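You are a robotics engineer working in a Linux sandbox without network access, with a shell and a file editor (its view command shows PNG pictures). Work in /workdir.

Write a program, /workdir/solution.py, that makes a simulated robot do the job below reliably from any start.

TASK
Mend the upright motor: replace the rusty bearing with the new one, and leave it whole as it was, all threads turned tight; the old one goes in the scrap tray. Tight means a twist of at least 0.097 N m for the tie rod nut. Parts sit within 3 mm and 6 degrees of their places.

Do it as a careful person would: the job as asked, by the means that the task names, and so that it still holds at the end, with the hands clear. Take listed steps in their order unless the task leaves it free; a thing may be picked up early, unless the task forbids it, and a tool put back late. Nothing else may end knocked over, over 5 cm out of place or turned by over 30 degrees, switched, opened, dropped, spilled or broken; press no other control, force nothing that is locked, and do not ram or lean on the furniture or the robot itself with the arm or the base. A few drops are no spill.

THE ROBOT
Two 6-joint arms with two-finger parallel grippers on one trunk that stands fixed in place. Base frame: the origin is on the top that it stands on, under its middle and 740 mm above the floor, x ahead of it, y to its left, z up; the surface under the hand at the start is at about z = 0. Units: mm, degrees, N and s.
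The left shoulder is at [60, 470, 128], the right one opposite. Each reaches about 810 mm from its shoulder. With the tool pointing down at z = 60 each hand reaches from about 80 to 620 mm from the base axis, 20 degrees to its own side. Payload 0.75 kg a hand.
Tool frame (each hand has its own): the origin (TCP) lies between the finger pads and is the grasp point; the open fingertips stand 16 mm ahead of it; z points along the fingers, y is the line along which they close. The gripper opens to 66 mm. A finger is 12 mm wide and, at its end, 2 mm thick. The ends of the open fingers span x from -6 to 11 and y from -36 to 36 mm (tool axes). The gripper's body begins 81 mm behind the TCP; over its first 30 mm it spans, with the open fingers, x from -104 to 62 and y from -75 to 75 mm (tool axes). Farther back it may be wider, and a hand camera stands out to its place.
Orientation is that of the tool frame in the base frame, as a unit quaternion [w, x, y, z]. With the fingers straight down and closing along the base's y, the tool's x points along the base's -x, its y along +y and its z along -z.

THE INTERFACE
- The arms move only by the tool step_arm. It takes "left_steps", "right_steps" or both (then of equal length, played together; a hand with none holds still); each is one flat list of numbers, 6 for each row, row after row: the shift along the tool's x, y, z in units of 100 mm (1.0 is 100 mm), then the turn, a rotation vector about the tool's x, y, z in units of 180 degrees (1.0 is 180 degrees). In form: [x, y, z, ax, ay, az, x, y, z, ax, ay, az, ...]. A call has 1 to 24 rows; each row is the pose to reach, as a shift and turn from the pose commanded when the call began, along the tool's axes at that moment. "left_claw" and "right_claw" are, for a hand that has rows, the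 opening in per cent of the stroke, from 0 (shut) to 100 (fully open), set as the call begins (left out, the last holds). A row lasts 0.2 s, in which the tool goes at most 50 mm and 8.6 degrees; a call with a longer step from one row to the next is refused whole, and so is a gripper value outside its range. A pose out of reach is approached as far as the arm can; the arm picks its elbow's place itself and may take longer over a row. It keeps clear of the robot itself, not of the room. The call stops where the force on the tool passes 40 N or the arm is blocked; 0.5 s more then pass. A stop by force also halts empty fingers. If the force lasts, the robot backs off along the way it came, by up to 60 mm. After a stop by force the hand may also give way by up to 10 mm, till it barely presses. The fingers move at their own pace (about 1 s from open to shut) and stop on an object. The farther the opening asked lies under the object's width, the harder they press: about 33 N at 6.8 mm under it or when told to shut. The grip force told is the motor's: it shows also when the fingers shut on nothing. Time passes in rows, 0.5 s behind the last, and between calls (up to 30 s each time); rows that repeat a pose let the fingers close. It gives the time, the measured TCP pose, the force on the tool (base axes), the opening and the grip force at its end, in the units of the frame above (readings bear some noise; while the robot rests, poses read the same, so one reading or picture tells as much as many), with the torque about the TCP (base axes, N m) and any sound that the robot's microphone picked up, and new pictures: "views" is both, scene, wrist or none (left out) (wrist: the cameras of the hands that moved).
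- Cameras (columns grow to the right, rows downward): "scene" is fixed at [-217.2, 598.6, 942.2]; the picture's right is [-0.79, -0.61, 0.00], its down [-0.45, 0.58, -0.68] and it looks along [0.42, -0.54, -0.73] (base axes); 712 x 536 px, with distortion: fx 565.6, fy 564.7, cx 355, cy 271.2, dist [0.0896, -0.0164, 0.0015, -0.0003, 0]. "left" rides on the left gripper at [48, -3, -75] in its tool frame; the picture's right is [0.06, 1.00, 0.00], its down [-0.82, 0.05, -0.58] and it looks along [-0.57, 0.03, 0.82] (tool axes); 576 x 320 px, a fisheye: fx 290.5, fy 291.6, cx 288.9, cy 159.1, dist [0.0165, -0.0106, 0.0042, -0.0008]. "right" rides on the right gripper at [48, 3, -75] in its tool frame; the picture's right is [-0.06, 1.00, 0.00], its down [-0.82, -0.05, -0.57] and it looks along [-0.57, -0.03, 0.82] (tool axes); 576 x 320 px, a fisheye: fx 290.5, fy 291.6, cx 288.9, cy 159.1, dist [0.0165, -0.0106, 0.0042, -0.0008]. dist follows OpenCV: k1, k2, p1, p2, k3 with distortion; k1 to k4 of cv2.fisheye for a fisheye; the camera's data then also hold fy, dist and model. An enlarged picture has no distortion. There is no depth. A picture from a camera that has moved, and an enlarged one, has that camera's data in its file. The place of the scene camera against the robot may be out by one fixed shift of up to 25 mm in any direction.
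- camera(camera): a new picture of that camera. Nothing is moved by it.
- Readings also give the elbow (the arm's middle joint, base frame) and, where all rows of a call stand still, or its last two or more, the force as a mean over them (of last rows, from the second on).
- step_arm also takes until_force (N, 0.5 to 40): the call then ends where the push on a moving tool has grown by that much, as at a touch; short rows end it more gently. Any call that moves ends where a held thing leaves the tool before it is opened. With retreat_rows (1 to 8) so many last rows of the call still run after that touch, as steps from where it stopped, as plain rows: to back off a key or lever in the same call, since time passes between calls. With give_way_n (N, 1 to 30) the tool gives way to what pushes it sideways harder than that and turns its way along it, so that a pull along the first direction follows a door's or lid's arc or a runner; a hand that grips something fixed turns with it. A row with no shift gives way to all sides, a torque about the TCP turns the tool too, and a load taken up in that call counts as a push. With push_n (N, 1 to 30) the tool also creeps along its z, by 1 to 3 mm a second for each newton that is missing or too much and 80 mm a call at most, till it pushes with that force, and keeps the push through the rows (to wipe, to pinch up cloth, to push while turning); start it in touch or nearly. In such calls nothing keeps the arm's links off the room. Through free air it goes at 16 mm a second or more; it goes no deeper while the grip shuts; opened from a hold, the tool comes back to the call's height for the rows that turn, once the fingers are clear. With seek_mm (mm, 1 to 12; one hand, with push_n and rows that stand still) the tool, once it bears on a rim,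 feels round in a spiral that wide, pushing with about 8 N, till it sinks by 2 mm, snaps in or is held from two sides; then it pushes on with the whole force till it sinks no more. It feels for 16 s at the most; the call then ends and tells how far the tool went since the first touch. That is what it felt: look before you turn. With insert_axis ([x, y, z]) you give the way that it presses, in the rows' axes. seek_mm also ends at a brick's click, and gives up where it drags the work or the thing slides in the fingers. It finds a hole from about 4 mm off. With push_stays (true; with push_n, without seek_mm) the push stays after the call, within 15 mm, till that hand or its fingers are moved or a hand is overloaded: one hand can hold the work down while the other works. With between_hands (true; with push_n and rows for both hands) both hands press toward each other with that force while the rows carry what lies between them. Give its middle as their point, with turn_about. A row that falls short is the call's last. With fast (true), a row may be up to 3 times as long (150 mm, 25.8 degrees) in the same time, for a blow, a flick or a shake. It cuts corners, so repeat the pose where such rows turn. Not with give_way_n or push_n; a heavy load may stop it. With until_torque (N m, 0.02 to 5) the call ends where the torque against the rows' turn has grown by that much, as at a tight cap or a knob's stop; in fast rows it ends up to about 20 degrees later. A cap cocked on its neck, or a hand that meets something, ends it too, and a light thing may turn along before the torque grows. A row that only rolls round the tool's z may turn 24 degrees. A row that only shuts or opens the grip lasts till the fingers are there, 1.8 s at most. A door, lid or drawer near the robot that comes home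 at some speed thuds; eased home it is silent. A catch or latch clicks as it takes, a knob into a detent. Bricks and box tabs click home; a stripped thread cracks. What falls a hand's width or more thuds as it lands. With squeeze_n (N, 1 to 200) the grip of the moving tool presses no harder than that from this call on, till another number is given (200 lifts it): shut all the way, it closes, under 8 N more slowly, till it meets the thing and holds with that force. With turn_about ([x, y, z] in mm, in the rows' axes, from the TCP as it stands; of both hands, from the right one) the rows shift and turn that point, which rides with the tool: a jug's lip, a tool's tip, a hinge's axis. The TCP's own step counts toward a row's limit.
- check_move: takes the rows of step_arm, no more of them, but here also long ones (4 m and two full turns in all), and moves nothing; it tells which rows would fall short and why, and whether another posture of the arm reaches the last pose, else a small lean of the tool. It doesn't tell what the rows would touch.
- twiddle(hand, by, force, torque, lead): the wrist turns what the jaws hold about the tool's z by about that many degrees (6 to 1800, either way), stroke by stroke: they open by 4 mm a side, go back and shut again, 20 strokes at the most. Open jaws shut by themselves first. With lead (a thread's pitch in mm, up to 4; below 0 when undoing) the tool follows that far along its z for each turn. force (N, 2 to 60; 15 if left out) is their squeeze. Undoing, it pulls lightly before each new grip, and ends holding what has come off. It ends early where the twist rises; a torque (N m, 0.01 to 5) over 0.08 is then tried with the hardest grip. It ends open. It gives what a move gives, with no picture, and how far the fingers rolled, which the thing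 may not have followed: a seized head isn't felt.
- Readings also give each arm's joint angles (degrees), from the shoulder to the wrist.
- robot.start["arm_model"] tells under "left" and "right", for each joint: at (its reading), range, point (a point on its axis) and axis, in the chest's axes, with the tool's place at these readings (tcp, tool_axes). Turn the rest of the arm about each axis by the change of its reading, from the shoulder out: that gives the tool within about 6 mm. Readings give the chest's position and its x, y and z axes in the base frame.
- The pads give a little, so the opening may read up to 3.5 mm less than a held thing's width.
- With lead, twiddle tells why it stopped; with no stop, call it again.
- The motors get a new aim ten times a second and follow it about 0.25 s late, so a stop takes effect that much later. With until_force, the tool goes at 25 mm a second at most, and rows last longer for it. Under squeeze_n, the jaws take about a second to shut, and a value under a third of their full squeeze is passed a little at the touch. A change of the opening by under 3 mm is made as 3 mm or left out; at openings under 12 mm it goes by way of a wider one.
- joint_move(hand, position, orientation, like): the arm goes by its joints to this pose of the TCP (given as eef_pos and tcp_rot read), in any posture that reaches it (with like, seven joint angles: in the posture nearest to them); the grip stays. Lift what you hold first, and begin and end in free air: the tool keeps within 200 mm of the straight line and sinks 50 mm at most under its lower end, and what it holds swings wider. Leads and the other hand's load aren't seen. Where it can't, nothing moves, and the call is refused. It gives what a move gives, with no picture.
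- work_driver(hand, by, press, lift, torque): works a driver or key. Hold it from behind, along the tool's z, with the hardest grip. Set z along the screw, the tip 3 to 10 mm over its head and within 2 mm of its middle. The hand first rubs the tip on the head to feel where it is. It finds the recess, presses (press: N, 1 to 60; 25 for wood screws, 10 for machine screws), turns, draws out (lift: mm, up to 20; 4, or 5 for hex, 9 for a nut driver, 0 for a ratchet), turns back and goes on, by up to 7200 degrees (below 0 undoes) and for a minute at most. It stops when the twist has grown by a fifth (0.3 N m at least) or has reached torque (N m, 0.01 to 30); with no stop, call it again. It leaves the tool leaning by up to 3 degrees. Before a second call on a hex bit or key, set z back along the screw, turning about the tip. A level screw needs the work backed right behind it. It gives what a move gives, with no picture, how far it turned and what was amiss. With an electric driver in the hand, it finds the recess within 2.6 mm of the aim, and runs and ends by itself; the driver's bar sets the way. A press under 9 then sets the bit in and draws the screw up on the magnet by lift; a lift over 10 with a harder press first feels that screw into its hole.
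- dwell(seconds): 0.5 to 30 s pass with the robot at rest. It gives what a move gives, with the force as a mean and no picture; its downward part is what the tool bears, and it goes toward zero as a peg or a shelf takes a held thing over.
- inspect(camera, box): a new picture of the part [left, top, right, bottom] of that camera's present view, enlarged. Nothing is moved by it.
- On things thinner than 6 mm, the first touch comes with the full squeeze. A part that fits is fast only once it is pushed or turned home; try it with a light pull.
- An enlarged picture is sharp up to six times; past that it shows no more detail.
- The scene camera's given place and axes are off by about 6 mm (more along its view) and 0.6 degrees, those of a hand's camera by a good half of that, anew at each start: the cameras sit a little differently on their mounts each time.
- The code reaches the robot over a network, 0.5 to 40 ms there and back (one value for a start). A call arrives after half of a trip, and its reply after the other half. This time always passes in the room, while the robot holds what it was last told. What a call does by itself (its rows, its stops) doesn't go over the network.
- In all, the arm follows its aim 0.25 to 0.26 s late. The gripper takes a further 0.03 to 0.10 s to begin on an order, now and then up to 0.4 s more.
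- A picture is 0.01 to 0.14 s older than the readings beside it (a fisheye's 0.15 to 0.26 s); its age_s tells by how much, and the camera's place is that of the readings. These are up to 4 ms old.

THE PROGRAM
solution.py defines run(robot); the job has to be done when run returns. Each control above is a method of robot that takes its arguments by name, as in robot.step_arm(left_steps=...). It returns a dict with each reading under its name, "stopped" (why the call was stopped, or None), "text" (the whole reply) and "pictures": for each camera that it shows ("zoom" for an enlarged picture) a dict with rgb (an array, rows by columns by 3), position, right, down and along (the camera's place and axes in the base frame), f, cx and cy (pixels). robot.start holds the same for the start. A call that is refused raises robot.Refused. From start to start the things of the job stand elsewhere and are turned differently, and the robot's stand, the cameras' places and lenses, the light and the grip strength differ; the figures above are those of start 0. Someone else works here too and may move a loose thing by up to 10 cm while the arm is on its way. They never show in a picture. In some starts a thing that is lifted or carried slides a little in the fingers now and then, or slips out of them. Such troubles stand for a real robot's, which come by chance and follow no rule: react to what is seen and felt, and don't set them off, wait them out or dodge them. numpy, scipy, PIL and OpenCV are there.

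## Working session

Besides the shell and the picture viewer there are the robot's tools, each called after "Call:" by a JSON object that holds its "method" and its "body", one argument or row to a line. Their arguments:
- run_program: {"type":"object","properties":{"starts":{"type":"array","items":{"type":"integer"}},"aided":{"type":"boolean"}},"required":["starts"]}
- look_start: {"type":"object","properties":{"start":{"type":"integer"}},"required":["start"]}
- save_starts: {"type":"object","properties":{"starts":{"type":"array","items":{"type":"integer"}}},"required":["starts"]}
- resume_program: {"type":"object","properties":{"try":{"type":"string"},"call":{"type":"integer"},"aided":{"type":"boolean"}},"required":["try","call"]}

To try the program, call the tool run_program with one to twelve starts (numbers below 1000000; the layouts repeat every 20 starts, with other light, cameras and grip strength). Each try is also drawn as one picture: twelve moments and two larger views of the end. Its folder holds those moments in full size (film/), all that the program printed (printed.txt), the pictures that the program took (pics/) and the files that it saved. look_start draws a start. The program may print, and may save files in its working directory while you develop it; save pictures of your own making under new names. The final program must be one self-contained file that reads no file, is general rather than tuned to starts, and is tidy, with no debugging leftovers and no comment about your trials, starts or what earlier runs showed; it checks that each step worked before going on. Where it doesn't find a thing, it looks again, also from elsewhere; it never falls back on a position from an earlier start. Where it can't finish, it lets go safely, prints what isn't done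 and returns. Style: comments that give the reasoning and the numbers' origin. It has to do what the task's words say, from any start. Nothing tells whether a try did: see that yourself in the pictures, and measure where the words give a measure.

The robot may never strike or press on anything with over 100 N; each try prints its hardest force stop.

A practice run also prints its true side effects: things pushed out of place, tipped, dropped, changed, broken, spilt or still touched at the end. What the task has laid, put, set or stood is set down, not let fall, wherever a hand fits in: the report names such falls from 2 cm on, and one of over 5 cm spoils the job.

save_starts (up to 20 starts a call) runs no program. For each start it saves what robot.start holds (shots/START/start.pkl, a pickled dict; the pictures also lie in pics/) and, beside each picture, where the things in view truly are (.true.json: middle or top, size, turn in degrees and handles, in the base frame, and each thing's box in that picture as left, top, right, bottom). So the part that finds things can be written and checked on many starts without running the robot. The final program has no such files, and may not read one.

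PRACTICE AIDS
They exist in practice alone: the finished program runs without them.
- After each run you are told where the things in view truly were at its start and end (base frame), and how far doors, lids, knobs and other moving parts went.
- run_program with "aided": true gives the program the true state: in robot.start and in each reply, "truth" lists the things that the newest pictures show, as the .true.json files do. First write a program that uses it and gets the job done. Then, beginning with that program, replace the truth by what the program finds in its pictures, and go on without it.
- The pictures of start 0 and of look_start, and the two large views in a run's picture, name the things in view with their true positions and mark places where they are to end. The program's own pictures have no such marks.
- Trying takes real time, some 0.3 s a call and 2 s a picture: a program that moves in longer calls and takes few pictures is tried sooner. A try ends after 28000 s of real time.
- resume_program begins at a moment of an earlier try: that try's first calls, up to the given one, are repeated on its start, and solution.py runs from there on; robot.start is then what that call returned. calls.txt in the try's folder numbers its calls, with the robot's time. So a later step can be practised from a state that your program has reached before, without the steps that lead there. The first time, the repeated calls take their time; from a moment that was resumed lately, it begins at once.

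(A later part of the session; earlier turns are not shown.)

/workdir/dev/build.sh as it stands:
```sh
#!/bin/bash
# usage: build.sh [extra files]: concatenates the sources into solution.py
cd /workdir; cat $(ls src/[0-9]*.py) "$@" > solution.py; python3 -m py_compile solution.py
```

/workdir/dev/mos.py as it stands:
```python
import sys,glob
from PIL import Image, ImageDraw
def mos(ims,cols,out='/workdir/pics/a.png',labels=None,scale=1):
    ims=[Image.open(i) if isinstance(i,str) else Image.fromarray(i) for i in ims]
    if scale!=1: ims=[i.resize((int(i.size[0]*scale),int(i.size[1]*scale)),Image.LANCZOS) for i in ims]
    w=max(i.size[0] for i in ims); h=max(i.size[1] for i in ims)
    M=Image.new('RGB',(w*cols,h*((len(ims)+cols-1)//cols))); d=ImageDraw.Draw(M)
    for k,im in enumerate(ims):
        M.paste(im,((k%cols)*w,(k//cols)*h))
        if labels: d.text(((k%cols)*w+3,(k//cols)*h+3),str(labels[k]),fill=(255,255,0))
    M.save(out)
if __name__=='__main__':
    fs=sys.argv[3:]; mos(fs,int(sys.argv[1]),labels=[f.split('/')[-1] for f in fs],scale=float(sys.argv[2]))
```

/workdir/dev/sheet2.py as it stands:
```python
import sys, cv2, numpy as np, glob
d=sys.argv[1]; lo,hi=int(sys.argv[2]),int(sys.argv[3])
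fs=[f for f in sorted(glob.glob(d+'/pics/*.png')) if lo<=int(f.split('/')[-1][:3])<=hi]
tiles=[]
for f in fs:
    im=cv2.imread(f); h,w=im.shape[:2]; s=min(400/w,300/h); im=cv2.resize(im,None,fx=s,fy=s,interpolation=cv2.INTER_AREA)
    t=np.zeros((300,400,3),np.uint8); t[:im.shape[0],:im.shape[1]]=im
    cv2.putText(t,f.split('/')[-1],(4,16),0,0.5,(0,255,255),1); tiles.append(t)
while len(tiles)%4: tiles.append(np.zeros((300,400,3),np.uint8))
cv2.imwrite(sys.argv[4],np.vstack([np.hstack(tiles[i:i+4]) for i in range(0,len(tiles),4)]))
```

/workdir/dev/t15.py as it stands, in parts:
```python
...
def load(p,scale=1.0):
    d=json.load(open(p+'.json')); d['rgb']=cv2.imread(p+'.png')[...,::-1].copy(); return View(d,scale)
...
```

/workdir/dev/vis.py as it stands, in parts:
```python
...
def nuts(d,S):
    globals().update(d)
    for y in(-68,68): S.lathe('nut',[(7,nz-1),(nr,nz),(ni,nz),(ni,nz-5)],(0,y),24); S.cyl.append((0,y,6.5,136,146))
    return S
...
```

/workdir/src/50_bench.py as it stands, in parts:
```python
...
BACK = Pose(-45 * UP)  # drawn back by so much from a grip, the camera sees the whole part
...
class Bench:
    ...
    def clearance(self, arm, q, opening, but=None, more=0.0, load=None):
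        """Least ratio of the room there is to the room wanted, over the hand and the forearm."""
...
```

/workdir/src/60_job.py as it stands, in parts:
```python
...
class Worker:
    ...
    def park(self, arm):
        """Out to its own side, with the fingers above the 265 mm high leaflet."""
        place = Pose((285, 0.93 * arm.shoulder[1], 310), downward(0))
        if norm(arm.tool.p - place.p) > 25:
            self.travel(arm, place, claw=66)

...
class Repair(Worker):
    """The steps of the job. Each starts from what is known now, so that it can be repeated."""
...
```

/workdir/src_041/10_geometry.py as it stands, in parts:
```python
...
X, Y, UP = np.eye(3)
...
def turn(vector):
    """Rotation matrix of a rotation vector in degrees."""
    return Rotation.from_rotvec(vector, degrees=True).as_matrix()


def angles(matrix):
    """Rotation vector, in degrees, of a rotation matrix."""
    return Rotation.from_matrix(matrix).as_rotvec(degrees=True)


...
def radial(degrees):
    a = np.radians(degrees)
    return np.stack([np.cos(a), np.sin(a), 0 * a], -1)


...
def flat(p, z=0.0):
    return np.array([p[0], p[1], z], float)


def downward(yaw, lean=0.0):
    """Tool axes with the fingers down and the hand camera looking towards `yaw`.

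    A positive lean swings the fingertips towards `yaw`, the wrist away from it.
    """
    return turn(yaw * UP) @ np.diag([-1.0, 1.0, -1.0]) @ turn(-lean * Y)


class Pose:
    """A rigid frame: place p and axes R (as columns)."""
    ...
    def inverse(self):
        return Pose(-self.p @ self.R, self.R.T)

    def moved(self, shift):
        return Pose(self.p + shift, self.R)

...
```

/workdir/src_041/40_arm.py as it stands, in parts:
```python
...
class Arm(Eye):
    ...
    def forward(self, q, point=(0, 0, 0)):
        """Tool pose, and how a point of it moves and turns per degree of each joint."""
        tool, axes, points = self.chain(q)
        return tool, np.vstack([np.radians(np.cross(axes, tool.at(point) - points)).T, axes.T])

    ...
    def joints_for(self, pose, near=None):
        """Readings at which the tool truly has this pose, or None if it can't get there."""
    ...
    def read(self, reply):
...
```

Call:
{"method": "run_program", "body": {
  "starts": [70,71,72,73,74,75,76,77,78,79,84,89]
}}

```text
start 70: the program ran to its end; ended at 947 s after 598 calls; force stops 1, the hardest at 46 N; side effects: none; picture: runs/048_start70/film.png
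truly, at the start (base frame, mm): ribbed end shield middle [200.0, 100.0, 139.0], turned -90.0 degrees; new bearing middle [215.0, -53.0, 6.0], turned -170.0 degrees; tie rod nut middle [200.0, 168.0, 142.0], turned -90.0 degrees; tie rod nut middle [200.0, 32.0, 142.0], turned -90.0 degrees; scrap tray top [250.0, -200.0, 4.0], turned -90.0 degrees; leaflet middle [457.0, 277.0, 133.0], turned -100.0 degrees; scrap tray middle [250.0, -200.0, 16.0], turned -90.0 degrees
truly, at the end (base frame, mm): ribbed end shield middle [200.0, 100.0, 139.0], turned -90.0 degrees; tie rod nut middle [200.0, 168.0, 141.0], turned -16.0 degrees; tie rod nut middle [221.0, 412.0, 6.0], turned 22.0 degrees; rusty bearing middle [252.0, -205.0, 10.0], turned 165.0 degrees; scrap tray top [250.0, -207.0, 4.0], turned -90.0 degrees; leaflet middle [457.0, 277.0, 133.0], turned -100.0 degrees; scrap tray middle [250.0, -207.0, 16.0], turned -90.0 degrees
While trying to screw the second nut tight: the fingers have missed the second nut.
While trying to screw the second nut tight: the second nut is hemmed in.
While trying to screw the second nut tight: the second nut is hemmed in.
While trying to screw the second nut tight: the second nut is hemmed in.
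While trying to screw the second nut tight: the second nut is hemmed in.
Not done: screw the second nut tight

start 71: the program ran to its end; ended at 995 s after 733 calls; force stops 0; side effects: none; picture: runs/048_start71/film.png
truly, at the start (base frame, mm): ribbed end shield middle [200.0, 0.0, 139.0], turned -90.0 degrees; new bearing middle [33.0, -255.0, 6.0], turned 133.0 degrees; tie rod nut middle [200.0, 68.0, 142.0], turned -90.0 degrees; tie rod nut middle [200.0, -68.0, 142.0], turned -90.0 degrees; scrap tray top [208.0, -206.0, 4.0], turned 103.0 degrees; scrap tray middle [208.0, -206.0, 16.0], turned 103.0 degrees; leaflet middle [485.0, 229.0, 133.0], turned -85.0 degrees
truly, at the end (base frame, mm): ribbed end shield middle [200.0, 0.0, 139.0], turned -90.0 degrees; tie rod nut middle [200.0, 68.0, 141.0], turned -16.0 degrees; tie rod nut middle [200.0, -68.0, 141.0], turned -29.0 degrees; rusty bearing middle [209.0, -206.0, 10.0], turned -92.0 degrees; scrap tray top [208.0, -206.0, 4.0], turned 103.0 degrees; leaflet middle [485.0, 229.0, 133.0], turned -85.0 degrees; scrap tray middle [208.0, -206.0, 16.0], turned 103.0 degrees
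The motor is mended.

start 72: the program ran to its end; ended at 1032 s after 768 calls; force stops 1, the hardest at 43 N; side effects: none; picture: runs/048_start72/film.png
truly, at the start (base frame, mm): ribbed end shield middle [200.0, 50.0, 139.0], turned -90.0 degrees; new bearing middle [88.0, -122.0, 6.0], turned -111.0 degrees; tie rod nut middle [200.0, 118.0, 142.0], turned -90.0 degrees; tie rod nut middle [200.0, -18.0, 142.0], turned -90.0 degrees; scrap tray top [248.0, -126.0, 4.0], turned 62.0 degrees; scrap tray middle [248.0, -126.0, 16.0], turned 62.0 degrees; leaflet middle [501.0, 328.0, 133.0], turned -85.0 degrees
truly, at the end (base frame, mm): ribbed end shield middle [200.0, 50.0, 139.0], turned -90.0 degrees; tie rod nut middle [200.0, 118.0, 141.0], turned -32.0 degrees; tie rod nut middle [200.0, -18.0, 141.0], turned -39.0 degrees; rusty bearing middle [248.0, -125.0, 10.0], turned 122.0 degrees; scrap tray top [248.0, -126.0, 4.0], turned 62.0 degrees; leaflet middle [501.0, 328.0, 133.0], turned -85.0 degrees; scrap tray middle [248.0, -126.0, 16.0], turned 62.0 degrees
The motor is mended.

start 73: the program ran to its end; ended at 1050 s after 782 calls; force stops 0; side effects: none; picture: runs/048_start73/film.png
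truly, at the start (base frame, mm): ribbed end shield middle [200.0, 50.0, 139.0], turned -90.0 degrees; new bearing middle [181.0, -298.0, 6.0], turned 75.0 degrees; tie rod nut middle [200.0, 118.0, 142.0], turned -90.0 degrees; tie rod nut middle [200.0, -18.0, 142.0], turned -90.0 degrees; scrap tray top [226.0, -150.0, 4.0], turned 116.0 degrees; scrap tray middle [226.0, -150.0, 16.0], turned 116.0 degrees; leaflet middle [531.0, 356.0, 133.0], turned -103.0 degrees
truly, at the end (base frame, mm): ribbed end shield middle [200.0, 50.0, 139.0], turned -90.0 degrees; tie rod nut middle [200.0, 118.0, 141.0], turned -20.0 degrees; tie rod nut middle [200.0, -18.0, 141.0], turned -18.0 degrees; rusty bearing middle [231.0, -150.0, 10.0], turned -80.0 degrees; scrap tray top [226.0, -150.0, 4.0], turned 116.0 degrees; leaflet middle [531.0, 356.0, 133.0], turned -103.0 degrees; scrap tray middle [226.0, -150.0, 16.0], turned 116.0 degrees
While trying to take the end shield off: the left arm was stopped: stopped in row 10 (left hand): the held thing left the tool; the commanded pose is now the measured one.
While trying to put the rusty bearing in the scrap tray: the rusty bearing has not been set down as it should.
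The motor is mended.

start 74: the program ran to its end; ended at 1075 s after 800 calls; force stops 1, the hardest at 44 N; side effects: none; picture: runs/048_start74/film.png
truly, at the start (base frame, mm): ribbed end shield middle [200.0, 100.0, 139.0], turned -90.0 degrees; new bearing middle [84.0, -43.0, 6.0], turned -103.0 degrees; tie rod nut middle [200.0, 168.0, 142.0], turned -90.0 degrees; tie rod nut middle [200.0, 32.0, 142.0], turned -90.0 degrees; scrap tray top [244.0, -107.0, 4.0], turned -74.0 degrees; leaflet middle [388.0, 444.0, 133.0], turned -72.0 degrees; scrap tray middle [244.0, -107.0, 16.0], turned -74.0 degrees
truly, at the end (base frame, mm): ribbed end shield middle [200.0, 100.0, 139.0], turned -90.0 degrees; tie rod nut middle [200.0, 168.0, 141.0], turned -19.0 degrees; tie rod nut middle [200.0, 32.0, 141.0], turned -18.0 degrees; rusty bearing middle [244.0, -106.0, 10.0], turned 166.0 degrees; scrap tray top [244.0, -107.0, 4.0], turned -74.0 degrees; leaflet middle [388.0, 444.0, 133.0], turned -72.0 degrees; scrap tray middle [244.0, -107.0, 16.0], turned -74.0 degrees
While trying to put the rusty bearing in the scrap tray: the fingers have missed the rusty bearing.
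The motor is mended.

start 75: the program ran to its end; ended at 1021 s after 761 calls; force stops 1, the hardest at 45 N; side effects: none; picture: runs/048_start75/film.png
truly, at the start (base frame, mm): ribbed end shield middle [200.0, 100.0, 139.0], turned -90.0 degrees; new bearing middle [91.0, -134.0, 6.0], turned 117.0 degrees; tie rod nut middle [200.0, 168.0, 142.0], turned -90.0 degrees; tie rod nut middle [200.0, 32.0, 142.0], turned -90.0 degrees; scrap tray top [250.0, -200.0, 4.0], turned -90.0 degrees; scrap tray middle [250.0, -200.0, 16.0], turned -90.0 degrees
truly, at the end (base frame, mm): ribbed end shield middle [200.0, 100.0, 139.0], turned -90.0 degrees; tie rod nut middle [200.0, 168.0, 141.0], turned -20.0 degrees; tie rod nut middle [200.0, 32.0, 141.0], turned -28.0 degrees; rusty bearing middle [251.0, -200.0, 10.0], turned 165.0 degrees; scrap tray top [250.0, -200.0, 4.0], turned -90.0 degrees; leaflet middle [411.0, 497.0, 133.0], turned -72.0 degrees; scrap tray middle [250.0, -200.0, 16.0], turned -90.0 degrees
The motor is mended.

start 76: the program ran to its end; ended at 1031 s after 760 calls; force stops 1, the hardest at 44 N; side effects: none; picture: runs/048_start76/film.png
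truly, at the start (base frame, mm): ribbed end shield middle [200.0, 100.0, 139.0], turned -90.0 degrees; new bearing middle [165.0, -87.0, 6.0], turned 82.0 degrees; tie rod nut middle [200.0, 168.0, 142.0], turned -90.0 degrees; tie rod nut middle [200.0, 32.0, 142.0], turned -90.0 degrees; scrap tray top [250.0, -200.0, 4.0], turned -90.0 degrees; leaflet middle [460.0, 245.0, 133.0], turned -86.0 degrees; scrap tray middle [250.0, -200.0, 16.0], turned -90.0 degrees
truly, at the end (base frame, mm): ribbed end shield middle [200.0, 100.0, 139.0], turned -90.0 degrees; tie rod nut middle [200.0, 168.0, 141.0], turned -16.0 degrees; tie rod nut middle [200.0, 32.0, 141.0], turned -17.0 degrees; rusty bearing middle [252.0, -200.0, 10.0], turned 165.0 degrees; scrap tray top [250.0, -200.0, 4.0], turned -90.0 degrees; leaflet middle [460.0, 245.0, 133.0], turned -86.0 degrees; scrap tray middle [250.0, -200.0, 16.0], turned -90.0 degrees
The motor is mended.

start 77: the program ran to its end; ended at 998 s after 740 calls; force stops 1, the hardest at 41 N; side effects: none; picture: runs/048_start77/film.png
truly, at the start (base frame, mm): ribbed end shield middle [150.0, 100.0, 139.0], turned -90.0 degrees; new bearing middle [112.0, -71.0, 6.0], turned 71.0 degrees; tie rod nut middle [150.0, 168.0, 142.0], turned -90.0 degrees; tie rod nut middle [150.0, 32.0, 142.0], turned -90.0 degrees; scrap tray top [200.0, -200.0, 4.0], turned -90.0 degrees; leaflet middle [447.0, 373.0, 133.0], turned -85.0 degrees; scrap tray middle [200.0, -200.0, 16.0], turned -90.0 degrees
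truly, at the end (base frame, mm): ribbed end shield middle [150.0, 100.0, 139.0], turned -90.0 degrees; tie rod nut middle [150.0, 168.0, 141.0], turned 45.0 degrees; tie rod nut middle [150.0, 32.0, 141.0], turned 49.0 degrees; rusty bearing middle [201.0, -199.0, 10.0], turned 151.0 degrees; scrap tray top [201.0, -199.0, 4.0], turned -90.0 degrees; leaflet middle [447.0, 373.0, 133.0], turned -85.0 degrees; scrap tray middle [201.0, -199.0, 16.0], turned -90.0 degrees
While trying to put the rusty bearing in the scrap tray: the right arm can't reach [ 180. -205.   63.].
The motor is mended.

start 78: the program ran to its end; ended at 996 s after 765 calls; force stops 1, the hardest at 42 N; side effects: none; picture: runs/048_start78/film.png
truly, at the start (base frame, mm): ribbed end shield middle [200.0, 100.0, 139.0], turned -90.0 degrees; new bearing middle [155.0, -3.0, 6.0], turned -133.0 degrees; tie rod nut middle [200.0, 168.0, 142.0], turned -90.0 degrees; tie rod nut middle [200.0, 32.0, 142.0], turned -90.0 degrees; scrap tray top [181.0, -163.0, 4.0], turned -172.0 degrees; leaflet middle [526.0, 256.0, 133.0], turned -89.0 degrees; scrap tray middle [181.0, -163.0, 16.0], turned -172.0 degrees
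truly, at the end (base frame, mm): ribbed end shield middle [200.0, 100.0, 139.0], turned -90.0 degrees; tie rod nut middle [200.0, 168.0, 141.0], turned -15.0 degrees; tie rod nut middle [200.0, 32.0, 141.0], turned -14.0 degrees; rusty bearing middle [180.0, -165.0, 10.0], turned 68.0 degrees; scrap tray top [181.0, -163.0, 4.0], turned -172.0 degrees; leaflet middle [526.0, 256.0, 133.0], turned -89.0 degrees; scrap tray middle [181.0, -163.0, 16.0], turned -172.0 degrees
The motor is mended.

start 79: the program ran to its end; ended at 1095 s after 804 calls; force stops 1, the hardest at 44 N; side effects: none; picture: runs/048_start79/film.png
truly, at the start (base frame, mm): ribbed end shield middle [200.0, 100.0, 139.0], turned -90.0 degrees; new bearing middle [21.0, -180.0, 6.0], turned -48.0 degrees; tie rod nut middle [200.0, 168.0, 142.0], turned -90.0 degrees; tie rod nut middle [200.0, 32.0, 142.0], turned -90.0 degrees; scrap tray top [250.0, -200.0, 4.0], turned -90.0 degrees; scrap tray middle [250.0, -200.0, 16.0], turned -90.0 degrees; leaflet middle [492.0, 343.0, 133.0], turned -93.0 degrees
truly, at the end (base frame, mm): ribbed end shield middle [200.0, 100.0, 139.0], turned -90.0 degrees; tie rod nut middle [200.0, 168.0, 141.0], turned -29.0 degrees; tie rod nut middle [200.0, 32.0, 141.0], turned -77.0 degrees; rusty bearing middle [251.0, -200.0, 10.0], turned 164.0 degrees; scrap tray top [250.0, -200.0, 4.0], turned -90.0 degrees; leaflet middle [492.0, 343.0, 133.0], turned -93.0 degrees; scrap tray middle [250.0, -200.0, 16.0], turned -90.0 degrees
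While trying to put the end shield on: the left arm was stopped: stopped in row 5 (left hand): the held thing left the tool; the commanded pose is now the measured one.
The motor is mended.

start 84: the program ran to its end; ended at 861 s after 466 calls; force stops 0; side effects: none; picture: runs/048_start84/film.png
truly, at the start (base frame, mm): ribbed end shield middle [150.0, 50.0, 139.0], turned -90.0 degrees; new bearing middle [3.0, -141.0, 6.0], turned -80.0 degrees; tie rod nut middle [150.0, 118.0, 142.0], turned -90.0 degrees; tie rod nut middle [150.0, -18.0, 142.0], turned -90.0 degrees; scrap tray top [200.0, -250.0, 4.0], turned -90.0 degrees; leaflet middle [411.0, 279.0, 133.0], turned -103.0 degrees; scrap tray middle [200.0, -250.0, 16.0], turned -90.0 degrees
truly, at the end (base frame, mm): ribbed end shield middle [150.0, 50.0, 139.0], turned -90.0 degrees; tie rod nut middle [172.0, 378.0, 6.0], turned 29.0 degrees; tie rod nut middle [161.0, -101.0, 6.0], turned -16.0 degrees; rusty bearing middle [200.0, -249.0, 10.0], turned 15.0 degrees; scrap tray top [200.0, -250.0, 4.0], turned -90.0 degrees; leaflet middle [411.0, 279.0, 133.0], turned -103.0 degrees; scrap tray middle [200.0, -250.0, 16.0], turned -90.0 degrees
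While trying to screw the first nut tight: the first nut is hemmed in.
While trying to screw the first nut tight: the first nut is hemmed in.
While trying to screw the first nut tight: the first nut is hemmed in.
While trying to screw the first nut tight: the first nut is hemmed in.
While trying to screw the first nut tight: the first nut is hemmed in.
Not done: screw the first nut tight; screw the second nut tight

start 89: the program ran to its end; ended at 1060 s after 794 calls; force stops 1, the hardest at 45 N; side effects: none; picture: runs/048_start89/film.png
truly, at the start (base frame, mm): ribbed end shield middle [200.0, 100.0, 139.0], turned -90.0 degrees; new bearing middle [15.0, -113.0, 6.0], turned -19.0 degrees; tie rod nut middle [200.0, 168.0, 142.0], turned -90.0 degrees; tie rod nut middle [200.0, 32.0, 142.0], turned -90.0 degrees; scrap tray top [225.0, -129.0, 4.0], turned 70.0 degrees; leaflet middle [393.0, 489.0, 133.0], turned -95.0 degrees; scrap tray middle [225.0, -129.0, 16.0], turned 70.0 degrees
truly, at the end (base frame, mm): ribbed end shield middle [200.0, 100.0, 139.0], turned -90.0 degrees; tie rod nut middle [200.0, 168.0, 141.0], turned -21.0 degrees; tie rod nut middle [200.0, 32.0, 141.0], turned -35.0 degrees; rusty bearing middle [227.0, -129.0, 10.0], turned 129.0 degrees; scrap tray top [225.0, -129.0, 4.0], turned 70.0 degrees; leaflet middle [393.0, 489.0, 133.0], turned -95.0 degrees; scrap tray middle [225.0, -129.0, 16.0], turned 70.0 degrees
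The motor is mended.
```

View /workdir/runs/048_start70/film.png

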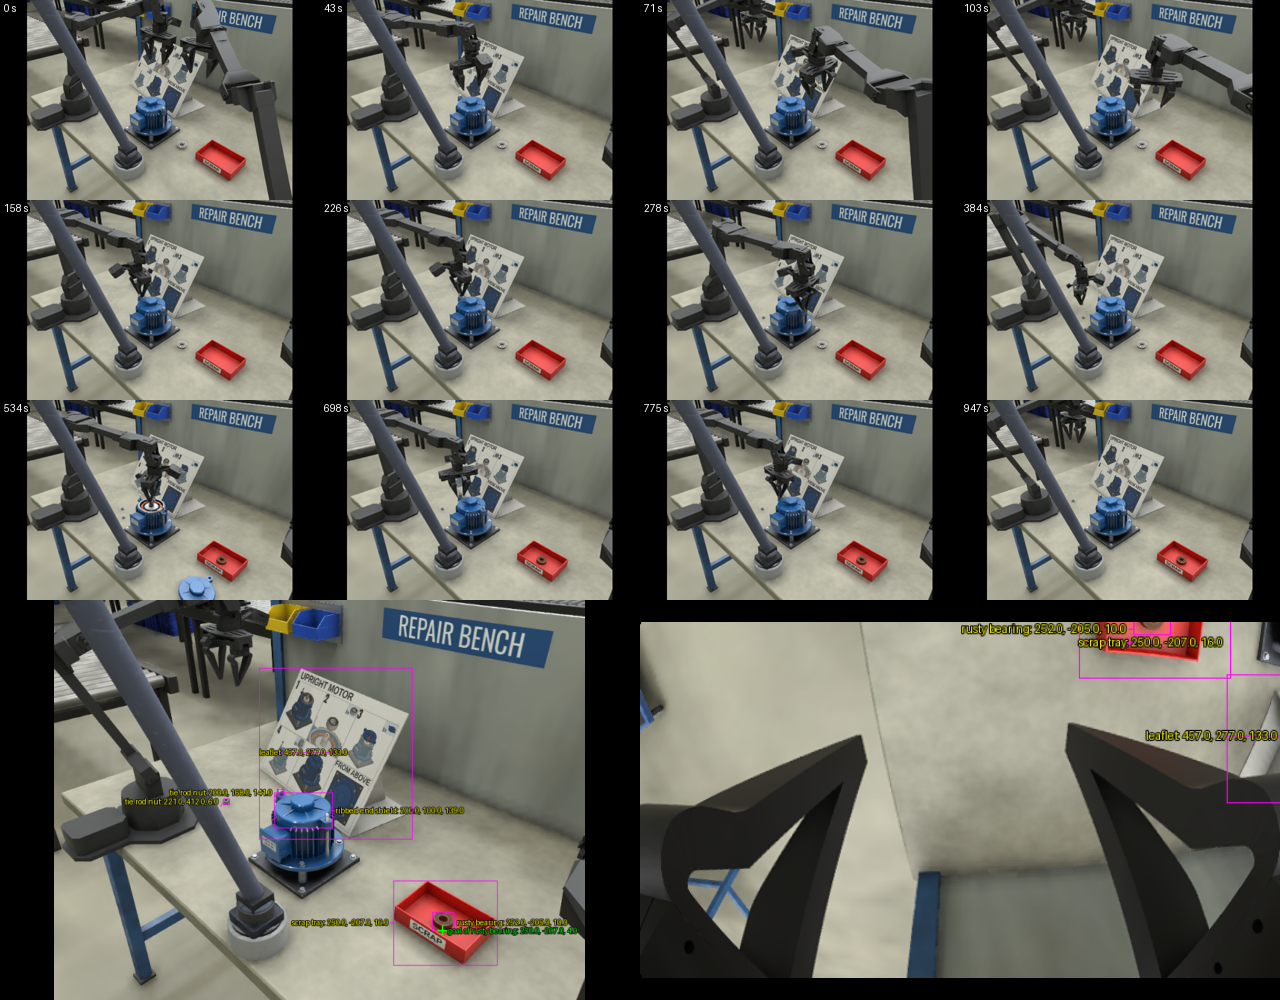

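View /workdir/runs/048_start84/film.png

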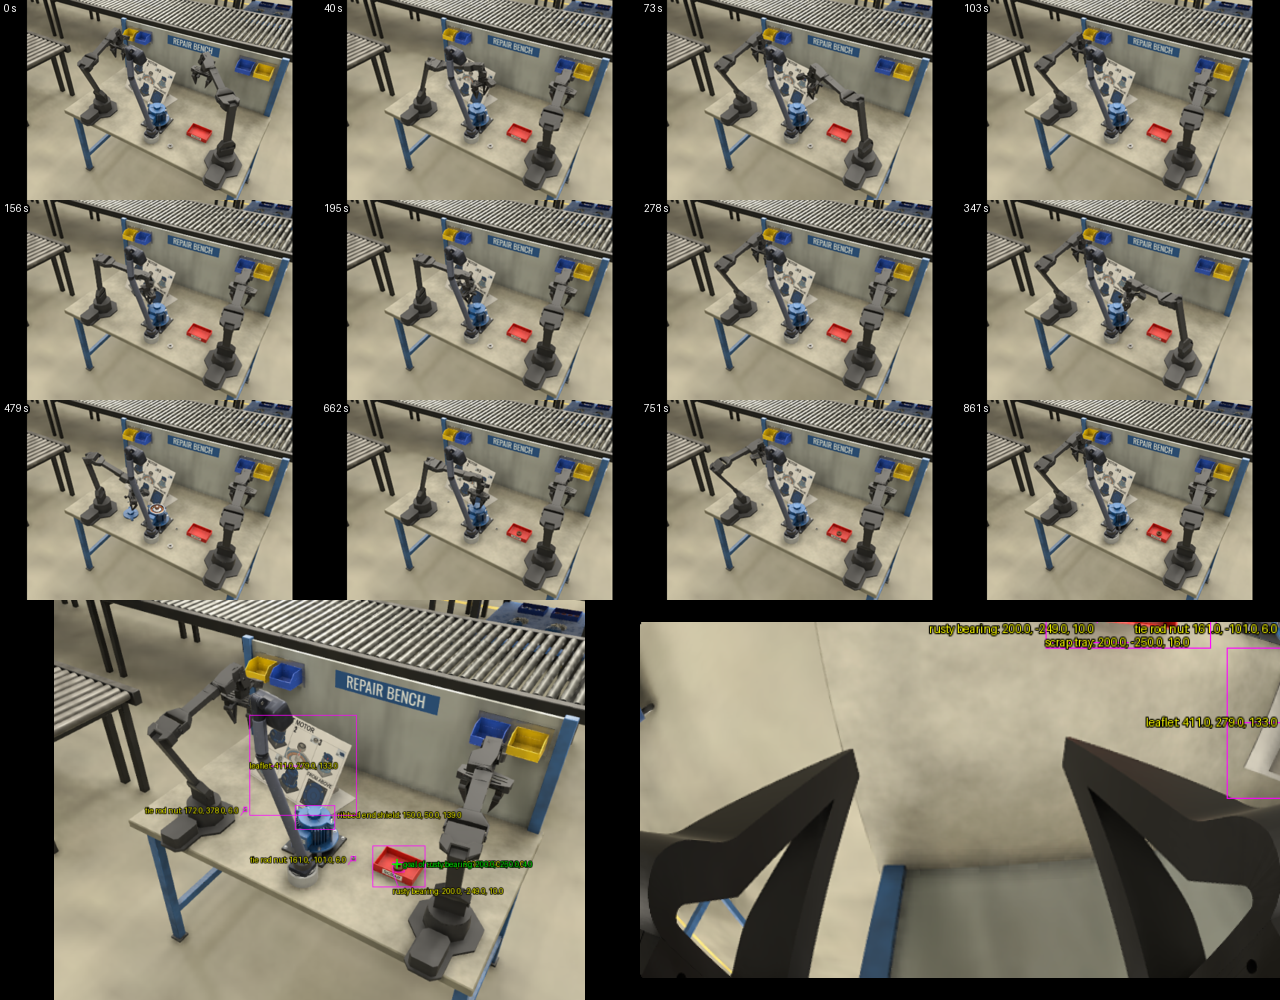

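```bash
cd /workdir; cp -r src src_048; grep -c . /tmp/fuzz1.txt; grep FAIL /tmp/fuzz1.txt | cut -c1-420; awk '{print $4}' /tmp/fuzz1.txt | sed 's/body//' | sort -n | head -8 | tr '\n' ' '; grep -o 'ROUTE [-0-9.]*' /tmp/fuzz1.txt | cut -c7- | sort -n | head -8 | tr '\n' ' '; grep -o 'leaf[-0-9.]*' /tmp/fuzz1.txt | cut -c5- | sort -n | head -8 | tr '\n' ' '
```

```text
51
110 11 FAIL ['put the new bearing on: the new bearing is hemmed in'] body5.2 scrap tray put the rusty bearing  [-14. -43. -18.] [ 210. -203.   20.] ROUTE 15.0 motor take the second nut of [ 8.  0. 20.] [198. -77. 185.] leaf121 cpu73 | new bearing@[  60. -312.] end:r4/0.1 end:l0/0.1 bare[130 220] fir:l0/0.0 bare[210 320] sec:r0/0.3 bare[ 130 -280] end:r4/0.1 end:l0/0.1 bare[130 220] end:l4/0.1 rus:r4/0.4 new:- new:- n
115 12 FAIL ['take the first nut off: no hand gets at [ 210. -100.    4.]'] body23.7 end shield take the first nut off [ 15.  30. -18.] [200. 119. 156.] ROUTE 17.8 end shield take the first nut off [-103.   21.  -98.] [ 184. -139.  102.] leaf187 cpu11 | scrap tray@[ 339. -121.] end:l0/0.1 end:r0/0.6 bare[130 260] fir:l0/0.0 bare[ 210 -100]
134 15 FAIL ['take the second nut off: no hand gets at [ 210. -100.    4.]'] body23.7 motor take the first nut off [ 62.  11. -84.] [210. -60.  17.] ROUTE 14.5 end shield take the first nut off [-2. 15. 16.] [209.  90. 185.] leaf138 cpu13 | new bearing@[ 132. -108.] end:l0/0.1 end:r16/1.4 bare[150 280] fir:l0/0.0 bare[210 -60] sec:l0/0.0 bare[ 210 -100]
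-0.4 ['put ['take ['take 2.2 2.3 2.7 2.8 6.6 7.2 7.6 7.6 8.6 9.2 9.3 9.5 17 18 18 33 44 44 52 55 
```

```bash
cd /workdir; ls runs/048_start70/pics/*.png | tail -14 | xargs -n1 basename | tr '\n' ' '; echo; ls runs/048_start84/pics/*.png | tail -8 | xargs -n1 basename| tr '\n' ' '; tail -32 runs/048_start70/calls.txt | tr '\n' ';'; python3 dev/sheet2.py runs/048_start70 610 660 /tmp/s70.png; python3 - <<'E'
exec(open('/workdir/dev/lib.py').read())
st=pickle.load(open('/workdir/shots/0/start.pkl','rb')); m=st['arm_model']['left']
print(np.array(m['range'])); print(np.array(m['point'])); print(np.array(m['at']))
E
```

```text
534_left.png 535_zoom.png 543_left.png 544_zoom.png 554_left.png 555_zoom.png 582_left.png 583_zoom.png 611_left.png 612_zoom.png 616_zoom.png 626_zoom.png 627_left.png 628_zoom.png 
477_left.png 478_left.png 482_zoom.png 483_left.png 484_zoom.png 485_zoom.png 489_left.png 490_zoom.png 567 790.9 s dwell;568 790.9 s inspect;569 793.5 s step_arm;570 794.6 s step_arm;571 795.6 s dwell;572 796.6 s dwell;573 797.7 s step_arm;574 799.9 s step_arm;575 800.9 s step_arm;576 801.8 s step_arm;577 802.8 s dwell;578 802.8 s inspect;579 803.1 s camera;580 803.1 s inspect;581 834.1 s dwell;582 835.2 s dwell;583 836.5 s step_arm;584 838.6 s step_arm;585 869.6 s dwell;586 870.6 s dwell;587 871.6 s step_arm;588 873.6 s step_arm;589 904.6 s dwell;590 905.7 s dwell;591 906.6 s step_arm;592 908.6 s step_arm;593 939.6 s dwell;594 940.7 s dwell;595 941.4 s step_arm;596 943.4 s step_arm;597 945.0 s step_arm;598 947.1 s step_arm;[[-175.  175.]
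 [-104.   70.]
 [   0.    0.]
 [   2.  178.]
 [-175.  175.]
 [-105.  126.]
 [-175.  175.]]
[[ 60.  470.  -48. ]
 [ 60.  470.    0. ]
 [ 60.  470.    0. ]
 [118.7 369.6 282.9]
 [214.9 205.1 343.7]
 [262.9 122.8 374.2]
 [261.6 124.9 269.5]]
[ 59.69  11.13   0.    61.16   0.06 109.03  59.36]
```

View /tmp/s70.png

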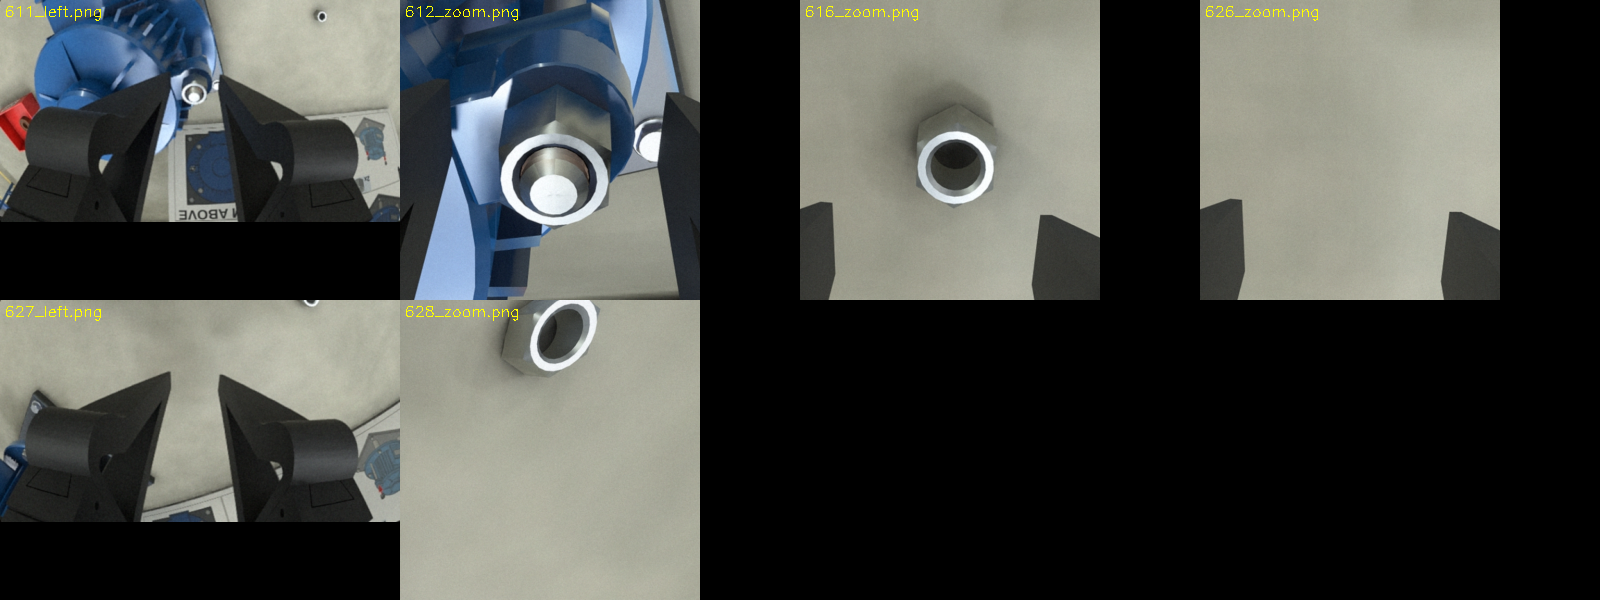

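```bash
cd /workdir; cat dev/harness.py | head -70; cat dev/main.py; cat > dev/near.py <<'E'

def run(robot):
    job = Repair(robot); arm = job.arms[0]; job.park(arm)
    nut = job.bench.nuts[0]; shown = 0
    for r in (190, 170, 150, 135, 125):
        for lean in (-32, -16, 0, 16, 32):
            line = []
            for side in (0, 90, 180):     # where the camera looks, from the way out of the shoulder
                h = -45; p = flat(arm.shoulder) + r * radial(h)
                R = downward(h, lean) @ turn(side * UP)
                tool = Pose(p + 10 * UP, R) @ Pose(-12 * UP)
                q = arm.joints_for(tool)
                if q is None: line.append('%22s' % 'noIK'); continue
                start = arm.forward(arm.aim)[0].inverse()
                rows = [start @ x for x in (tool.moved(150 * UP), tool @ BACK, tool)]
                try: t = robot.check_move(left_steps=[float(v) for s in rows for v in (*s.p / 100, *angles(s.R) / 180)])['text']
                except robot.Refused as e: t = 'REFUSED ' + str(e)
                print(r, lean, side, q.round(), 'clear %.1f' % job.bench.clearance(arm, q, 26), t.replace('\n', ' ')[:260])
E
dev/build.sh dev/near.py
```

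```text
# ======== development harness
import pickle, sys, os, time
np.set_printoptions(precision=2, suppress=True, linewidth=200)
LOG = None
def log(*a):
    global LOG
    if LOG is None: LOG = open('log.txt', 'a')
    print(*a, file=LOG, flush=True)
class Rec:
    def __init__(s, robot, n=0): s.r = robot; s.start = robot.start; s.Refused = robot.Refused; s.n = n; s.last = robot.start
    def __getattr__(s, name):
        def f(**kw):
            s.n += 1; r = getattr(s.r, name)(**kw); s.last = r
            extra = [l for l in r['text'].split('\n') if not l.startswith(('left_', 'right_', 'chest', 't:', 'left joints allow', 'right joints allow', 'stops so far'))] if name in ('step_arm', 'dwell', 'twiddle') else []
            if extra: log('   CALL', s.n, name, {k: v for k, v in kw.items() if 'steps' not in k}, '->', ' / '.join(extra)[:400])
            return r
        return f
def draw(m, name, k=1.5):
    v = m.view; im = cv2.resize(v.rgb, None, fx=k, fy=k, interpolation=cv2.INTER_CUBIC)
    for p, w in zip(getattr(m, 'uv', []), getattr(m, 'w', [])): cv2.circle(im, tuple(int(x) for x in ((p + .5) * k - .5) * 16), 14, (0, 255, 0) if w > .1 else (255, 0, 0), -1, 16, 4)
    cs, _ = cv2.findContours(1 - v.free, cv2.RETR_EXTERNAL, cv2.CHAIN_APPROX_SIMPLE); cv2.polylines(im, [(c * k).astype(np.int32) for c in cs], True, (255, 255, 0), 1)
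    cv2.imwrite(name + '.jpg', im[..., ::-1])
class _P(pickle.Pickler):
    def persistent_id(s, o):
        if isinstance(o, Rec): return ('robot',)
        if isinstance(o, type) and globals().get(o.__name__) is o: return ('class', o.__name__)
        return None
    def reducer_override(s, o):
        t = type(o)
        if globals().get(t.__name__) is t and not isinstance(o, Rec) and hasattr(o, '__dict__'): return (object.__new__, (t,), o.__dict__)
        return NotImplemented
class _U(pickle.Unpickler):
    robot = None
    def persistent_load(s, k): return s.robot if k[0] == 'robot' else globals()[k[1]]
def save(robot, name, state):
    robot.dwell(seconds=0.5)
    with open('ck_%.1f_%.0f.pkl' % (robot.last['t'], robot.last['left_eef_pos'][0]), 'wb') as f: _P(f).dump((robot.n, name, state))
    log('CHECKPOINT', name, 'call', robot.n, 't', robot.last['t'])
def load(robot, path=None):
    import glob
    if path is None: path = sorted(glob.glob('/workdir/runs/*/ck_%.1f_%.0f.pkl' % (robot.start['t'], robot.start['left_eef_pos'][0])))[-1]
    u = _U(open(path, 'rb')); u.robot = robot; n, name, state = u.load()
    if robot is not None: robot.n = n; log('RESUMED', path, name)
    return name, state
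def truth(robot, names=None):
    r = robot.camera(camera='scene')
    T = r.get('truth', [])
    for t in T:
        if names is None or any(n in t['name'] for n in names): log('   TRUE', t['name'], t.get('centre'), t.get('size'), 'yaw', t.get('yaw'), 'tilt', t.get('tilt'))
    return T
SHOT = [0]
def shot(arm, name, box=None):
    v = arm.look(box); SHOT[0] += 1; name = '%02d_%s' % (SHOT[0], name)
    cv2.imwrite(name + '.jpg', v.rgb[..., ::-1])
    with open(name + '.view', 'wb') as f: _P(f).dump((v, arm.tool, arm.mount, arm.width))
    return v
def loadview(path):
    u = _U(open(path, 'rb')); return u.load()

def run(robot):
    import traceback
    robot = CUR['r'] = Rec(robot); trace_all(); first = 0; T0 = time.time()
    if robot.start['t'] > 0 and 'FROM' in globals():
        first, job = load(robot, FROM); CUR['base'] = 500
        for arm in job.arms: arm.read(robot.start); arm.aim = arm.aim_for(arm.q); arm.in_step = False; arm.load = None
        patch(job)
    elif robot.start['t'] > 0:
        first, job = load(robot); CUR['base'] = 500
    else: job = Repair(robot)
    if 'inject' in globals(): inject(robot, job)
    for i, (name, step) in enumerate(job.steps()):
        if i < first: continue
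        if i and i > first: save(robot, i, job)
        if i >= STOP: break
        log('==== STEP', i, name, '#%d' % robot.n, 'wall %.0f' % (time.time() - T0), time.strftime('%H:%M:%S'))
        for attempt in range(TRIES):
            try: step(); break
            except Trouble as e:
                print(name, '-', e); log('TROUBLE', e); truth(robot)
                if attempt == TRIES - 1: return
                with suppress(Trouble): job.recover()
            except Exception: log(traceback.format_exc()); raise
        if robot.last.get('truth') is not None and i > 2: truth(robot, ['nut', 'bearing', 'shield'])
    job.park(job.arm); print('done', robot.n); log('END wall %.0f' % (time.time() - T0))
```

Call:
{"method": "run_program", "body": {
  "starts": [10],
  "aided": true
}}

```text
start 10: the program ran to its end; ended at 6 s after 41 calls; force stops 0; side effects: none; picture: runs/049_start10/film.png
truly, at the start (base frame, mm): ribbed end shield middle [200.0, 100.0, 139.0], turned -90.0 degrees; new bearing middle [215.0, -53.0, 6.0], turned -170.0 degrees; tie rod nut middle [200.0, 168.0, 142.0], turned -90.0 degrees; tie rod nut middle [200.0, 32.0, 142.0], turned -90.0 degrees; scrap tray top [250.0, -200.0, 4.0], turned -90.0 degrees; leaflet middle [457.0, 277.0, 133.0], turned -100.0 degrees; scrap tray middle [250.0, -200.0, 16.0], turned -90.0 degrees
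truly, at the end (base frame, mm): ribbed end shield middle [200.0, 100.0, 139.0], turned -90.0 degrees; new bearing middle [215.0, -53.0, 6.0], turned -170.0 degrees; tie rod nut middle [200.0, 168.0, 142.0], turned -90.0 degrees; tie rod nut middle [200.0, 32.0, 142.0], turned -90.0 degrees; scrap tray top [250.0, -200.0, 4.0], turned -90.0 degrees; leaflet middle [457.0, 277.0, 133.0], turned -100.0 degrees; scrap tray middle [250.0, -200.0, 16.0], turned -90.0 degrees
ort by 28.0 mm and 0.0 degrees; no clear posture reaches the last pose from here)
135 -16 0 [ 45. -13. 150.   0.  59.  -0.] clear 1.7 every row is in reach
135 -16 90 [ 45. -13. 150.  -0.  59. -90.] clear 0.7 left hand would fall short: row 2, 3 (row 2: the arm would meet the robot's body; short by 27.0 mm and 0.0 degrees; no clear posture reaches the last pose from here)
135 0 0 [ 45. -28. 160.   0.  49.  -0.] clear 0.1 left hand would fall short: row 3 (row 3: the arm would meet the robot's body; short by 17.0 mm and 0.0 degrees; no clear posture reaches the last pose from here; it does with the tool turned by [0.0, 15.0, 0.0] degrees about the base axes)
135 0 90 [ 45. -28. 160.  -0.  49. -90.] clear -0.7 left hand would fall short: row 2, 3 (row 2: the arm would meet the robot's body; short by 35.0 mm and 0.0 degrees; no clear posture reaches the last pose from here)
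135 16 0 [ 45. -46. 169.   0.  40.  -0.] clear -1.3 left hand would fall short: row 2, 3 (row 2: the arm would meet the robot's body; short by 24.0 mm and 0.0 degrees; no clear posture reaches the last pose from here; it does with the tool turned by [21.0, 21.0, 0.0] degrees about the base axes)
135 16 90 [ 45. -46. 169.  -0.  40. -90.] clear -2.3 left hand would fall short: row 2, 3 (row 2: the arm would meet the robot's body; short by 46.0 mm and 0.0 degrees; no clear posture reaches the last pose from here)
125 -32 0 [ 45.  -1. 143.  -0.  69.  -0.] clear 2.3 every row is in reach
125 -32 90 [ 45.  -1. 143.  -0.  69. -90.] clear -1.2 left hand would fall short: row 2, 3 (row 2: the arm would meet the robot's body; short by 24.0 mm and 0.0 degrees; no clear posture reaches the last pose from here)
125 -16 0 [ 45. -15. 152.   0.  59.  -0.] clear 1.1 every row is in reach
125 -16 90 [ 45. -15. 152.  -0.  59. -90.] clear -1.7 left hand would fall short: row 2, 3 (row 2: the arm would meet the robot's body; short by 27.0 mm and 0.0 degrees; no clear posture reaches the last pose from here)
125 0 0 [ 45. -31. 161.   0.  50.  -0.] clear -0.4 left hand would fall short: row 2, 3 (row 2: the arm would meet the robot's body; short by 4.0 mm and 0.0 degrees; no clear posture reaches the last pose from here; it does with the tool turned by [0.0, 15.0, 0.0] degrees about the base axes)
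125 0 90 [ 45. -31. 161.  -0.  50. -90.] clear -1.8 left hand would fall short: row 2, 3 (row 2: the arm would meet the robot's body; short by 35.0 mm and 0.0 degrees; no clear posture reaches the last pose from here)
```

```bash
cd /workdir; dev/build.sh; sed 's/left hand would fall short: //; s/the arm would meet the robot.s body/BODY/; s/no clear posture.*//; s/every row is in reach/OK/' runs/049_start10/printed.txt | cut -c1-130; sed -n '/^ANY_WAY/,+3p' src/10_geometry.py; sed -n '/^class Pose/,$p' src/10_geometry.py
```

```text
190 -32 0 [ 45.   9. 130.   0.  73.  -0.] clear 2.6 OK
190 -32 90 [ 45.   9. 130.  -0.  73. -90.] clear -0.9 OK
190 -16 0 [ 45.  -3. 140.   0.  60.  -0.] clear 3.7 OK
190 -16 90 [ 45.  -3. 140.  -0.  60. -90.] clear 1.3 OK
190 0 0 [ 45. -16. 150.   0.  45.  -0.] clear 3.1 OK
190 0 90 [ 45. -16. 150.  -0.  45. -90.] clear 2.3 OK
190 16 0 [ 45. -27. 161.   0.  30.  -0.] clear 1.4 row 3 (row 3: BODY; short by 11.0 mm and 0.0 degrees; 
190 16 90 [ 45. -27. 161.  -0.  30. -90.] clear 0.8 row 2, 3 (row 2: BODY; short by 9.0 mm and 0.0 degrees; 
170 -32 0 [ 45.   6. 134.  -0.  72.  -0.] clear 2.6 OK
170 -32 90 [ 45.   6. 134.  -0.  72. -90.] clear -0.9 OK
170 -16 0 [ 45.  -7. 144.   0.  59.  -0.] clear 3.6 OK
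170 -16 90 [ 45.  -7. 144.  -0.  59. -90.] clear 1.3 OK
170 0 0 [ 45. -20. 154.   0.  46.  -0.] clear 2.0 OK
170 0 90 [ 45. -20. 154.  -0.  46. -90.] clear 1.2 row 3 (row 3: BODY; short by 37.0 mm and 0.0 degrees; 
170 16 0 [ 45. -33. 164.   0.  33.  -0.] clear 0.5 row 3 (row 3: BODY; short by 11.0 mm and 0.0 degrees; 
170 16 90 [ 45. -33. 164.  -0.  33. -90.] clear -0.3 row 2, 3 (row 2: BODY; short by 30.0 mm and 0.0 degrees; 
150 -32 0 [ 45.   3. 138.  -0.  71.  -0.] clear 2.6 OK
150 -32 90 [ 45.   3. 138.  -0.  71. -90.] clear -0.9 OK
150 -16 0 [ 45. -10. 148.   0.  59.  -0.] clear 2.5 OK
150 -16 90 [ 45. -10. 148.  -0.  59. -90.] clear 1.3 row 3 (row 3: BODY; short by 27.0 mm and 0.0 degrees; 
150 0 0 [ 45. -24. 157.   0.  47.  -0.] clear 0.9 OK
150 0 90 [ 45. -24. 157.  -0.  47. -90.] clear 0.1 row 2, 3 (row 2: BODY; short by 35.0 mm and 0.0 degrees; 
150 16 0 [ 45. -40. 167.   0.  36.  -0.] clear -0.5 row 3 (row 3: BODY; short by 36.0 mm and 0.0 degrees; 
150 16 90 [ 45. -40. 167.  -0.  36. -90.] clear -1.4 row 2, 3 (row 2: BODY; short by 46.0 mm and 0.0 degrees; 
135 -32 0 [ 45.   1. 141.  -0.  70.  -0.] clear 2.6 OK
135 -32 90 [ 45.   1. 141.  -0.  70. -90.] clear -0.9 row 3 (row 3: BODY; short by 28.0 mm and 0.0 degrees; 
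135 -16 0 [ 45. -13. 150.   0.  59.  -0.] clear 1.7 OK
135 -16 90 [ 45. -13. 150.  -0.  59. -90.] clear 0.7 row 2, 3 (row 2: BODY; short by 27.0 mm and 0.0 degrees; 
135 0 0 [ 45. -28. 160.   0.  49.  -0.] clear 0.1 row 3 (row 3: BODY; short by 17.0 mm and 0.0 degrees; 
135 0 90 [ 45. -28. 160.  -0.  49. -90.] clear -0.7 row 2, 3 (row 2: BODY; short by 35.0 mm and 0.0 degrees; 
135 16 0 [ 45. -46. 169.   0.  40.  -0.] clear -1.3 row 2, 3 (row 2: BODY; short by 24.0 mm and 0.0 degrees; 
135 16 90 [ 45. -46. 169.  -0.  40. -90.] clear -2.3 row 2, 3 (row 2: BODY; short by 46.0 mm and 0.0 degrees; 
125 -32 0 [ 45.  -1. 143.  -0.  69.  -0.] clear 2.3 OK
125 -32 90 [ 45.  -1. 143.  -0.  69. -90.] clear -1.2 row 2, 3 (row 2: BODY; short by 24.0 mm and 0.0 degrees; 
125 -16 0 [ 45. -15. 152.   0.  59.  -0.] clear 1.1 OK
125 -16 90 [ 45. -15. 152.  -0.  59. -90.] clear -1.7 row 2, 3 (row 2: BODY; short by 27.0 mm and 0.0 degrees; 
125 0 0 [ 45. -31. 161.   0.  50.  -0.] clear -0.4 row 2, 3 (row 2: BODY; short by 4.0 mm and 0.0 degrees; 
125 0 90 [ 45. -31. 161.  -0.  50. -90.] clear -1.8 row 2, 3 (row 2: BODY; short by 35.0 mm and 0.0 degrees; 
ANY_WAY = np.arange(0, 360, 15)
class Pose:
    """A rigid frame: place p and axes R (as columns)."""

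    def __init__(self, p=(0, 0, 0), R=np.eye(3)):
        self.p, self.R = np.array(p, float), np.array(R, float)

    def __matmul__(self, other):
        return Pose(self.at(other.p), self.R @ other.R)

    def at(self, points):
        return np.asarray(points, float) @ self.R.T + self.p

    def local(self, points):
        return (np.asarray(points, float) - self.p) @ self.R

    def inverse(self):
        return Pose(-self.p @ self.R, self.R.T)

    def moved(self, shift):
        return Pose(self.p + shift, self.R)

    def nudged(self, x, pivot):
        """Turned by x[3:] about the pivot, then shifted by x[:3]."""
        Q = turn(x[3:])
        return Pose(pivot + Q @ (self.p - pivot) + x[:3], Q @ self.R)

    def gap(self, other):
        """Shift and turn that lead from this pose to the other."""
        return np.r_[other.p - self.p, angles(other.R @ self.R.T)]

    @property
    def yaw(self):
        return heading(self.R[:, 0])

    @property
    def tilt(self):
        return np.degrees(np.arccos(min(1.0, abs(self.R[2, 2]))))


def upright(p, yaw=0.0):
    return Pose(p, turn(yaw * UP))


def around(pose, turns):
    """A pose turned about its own axis by each of these angles."""
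    return [Pose(pose.p, pose.R @ turn(yaw * UP)) for yaw in turns]


ANY_WAY = np.arange(0, 360, 15)
```

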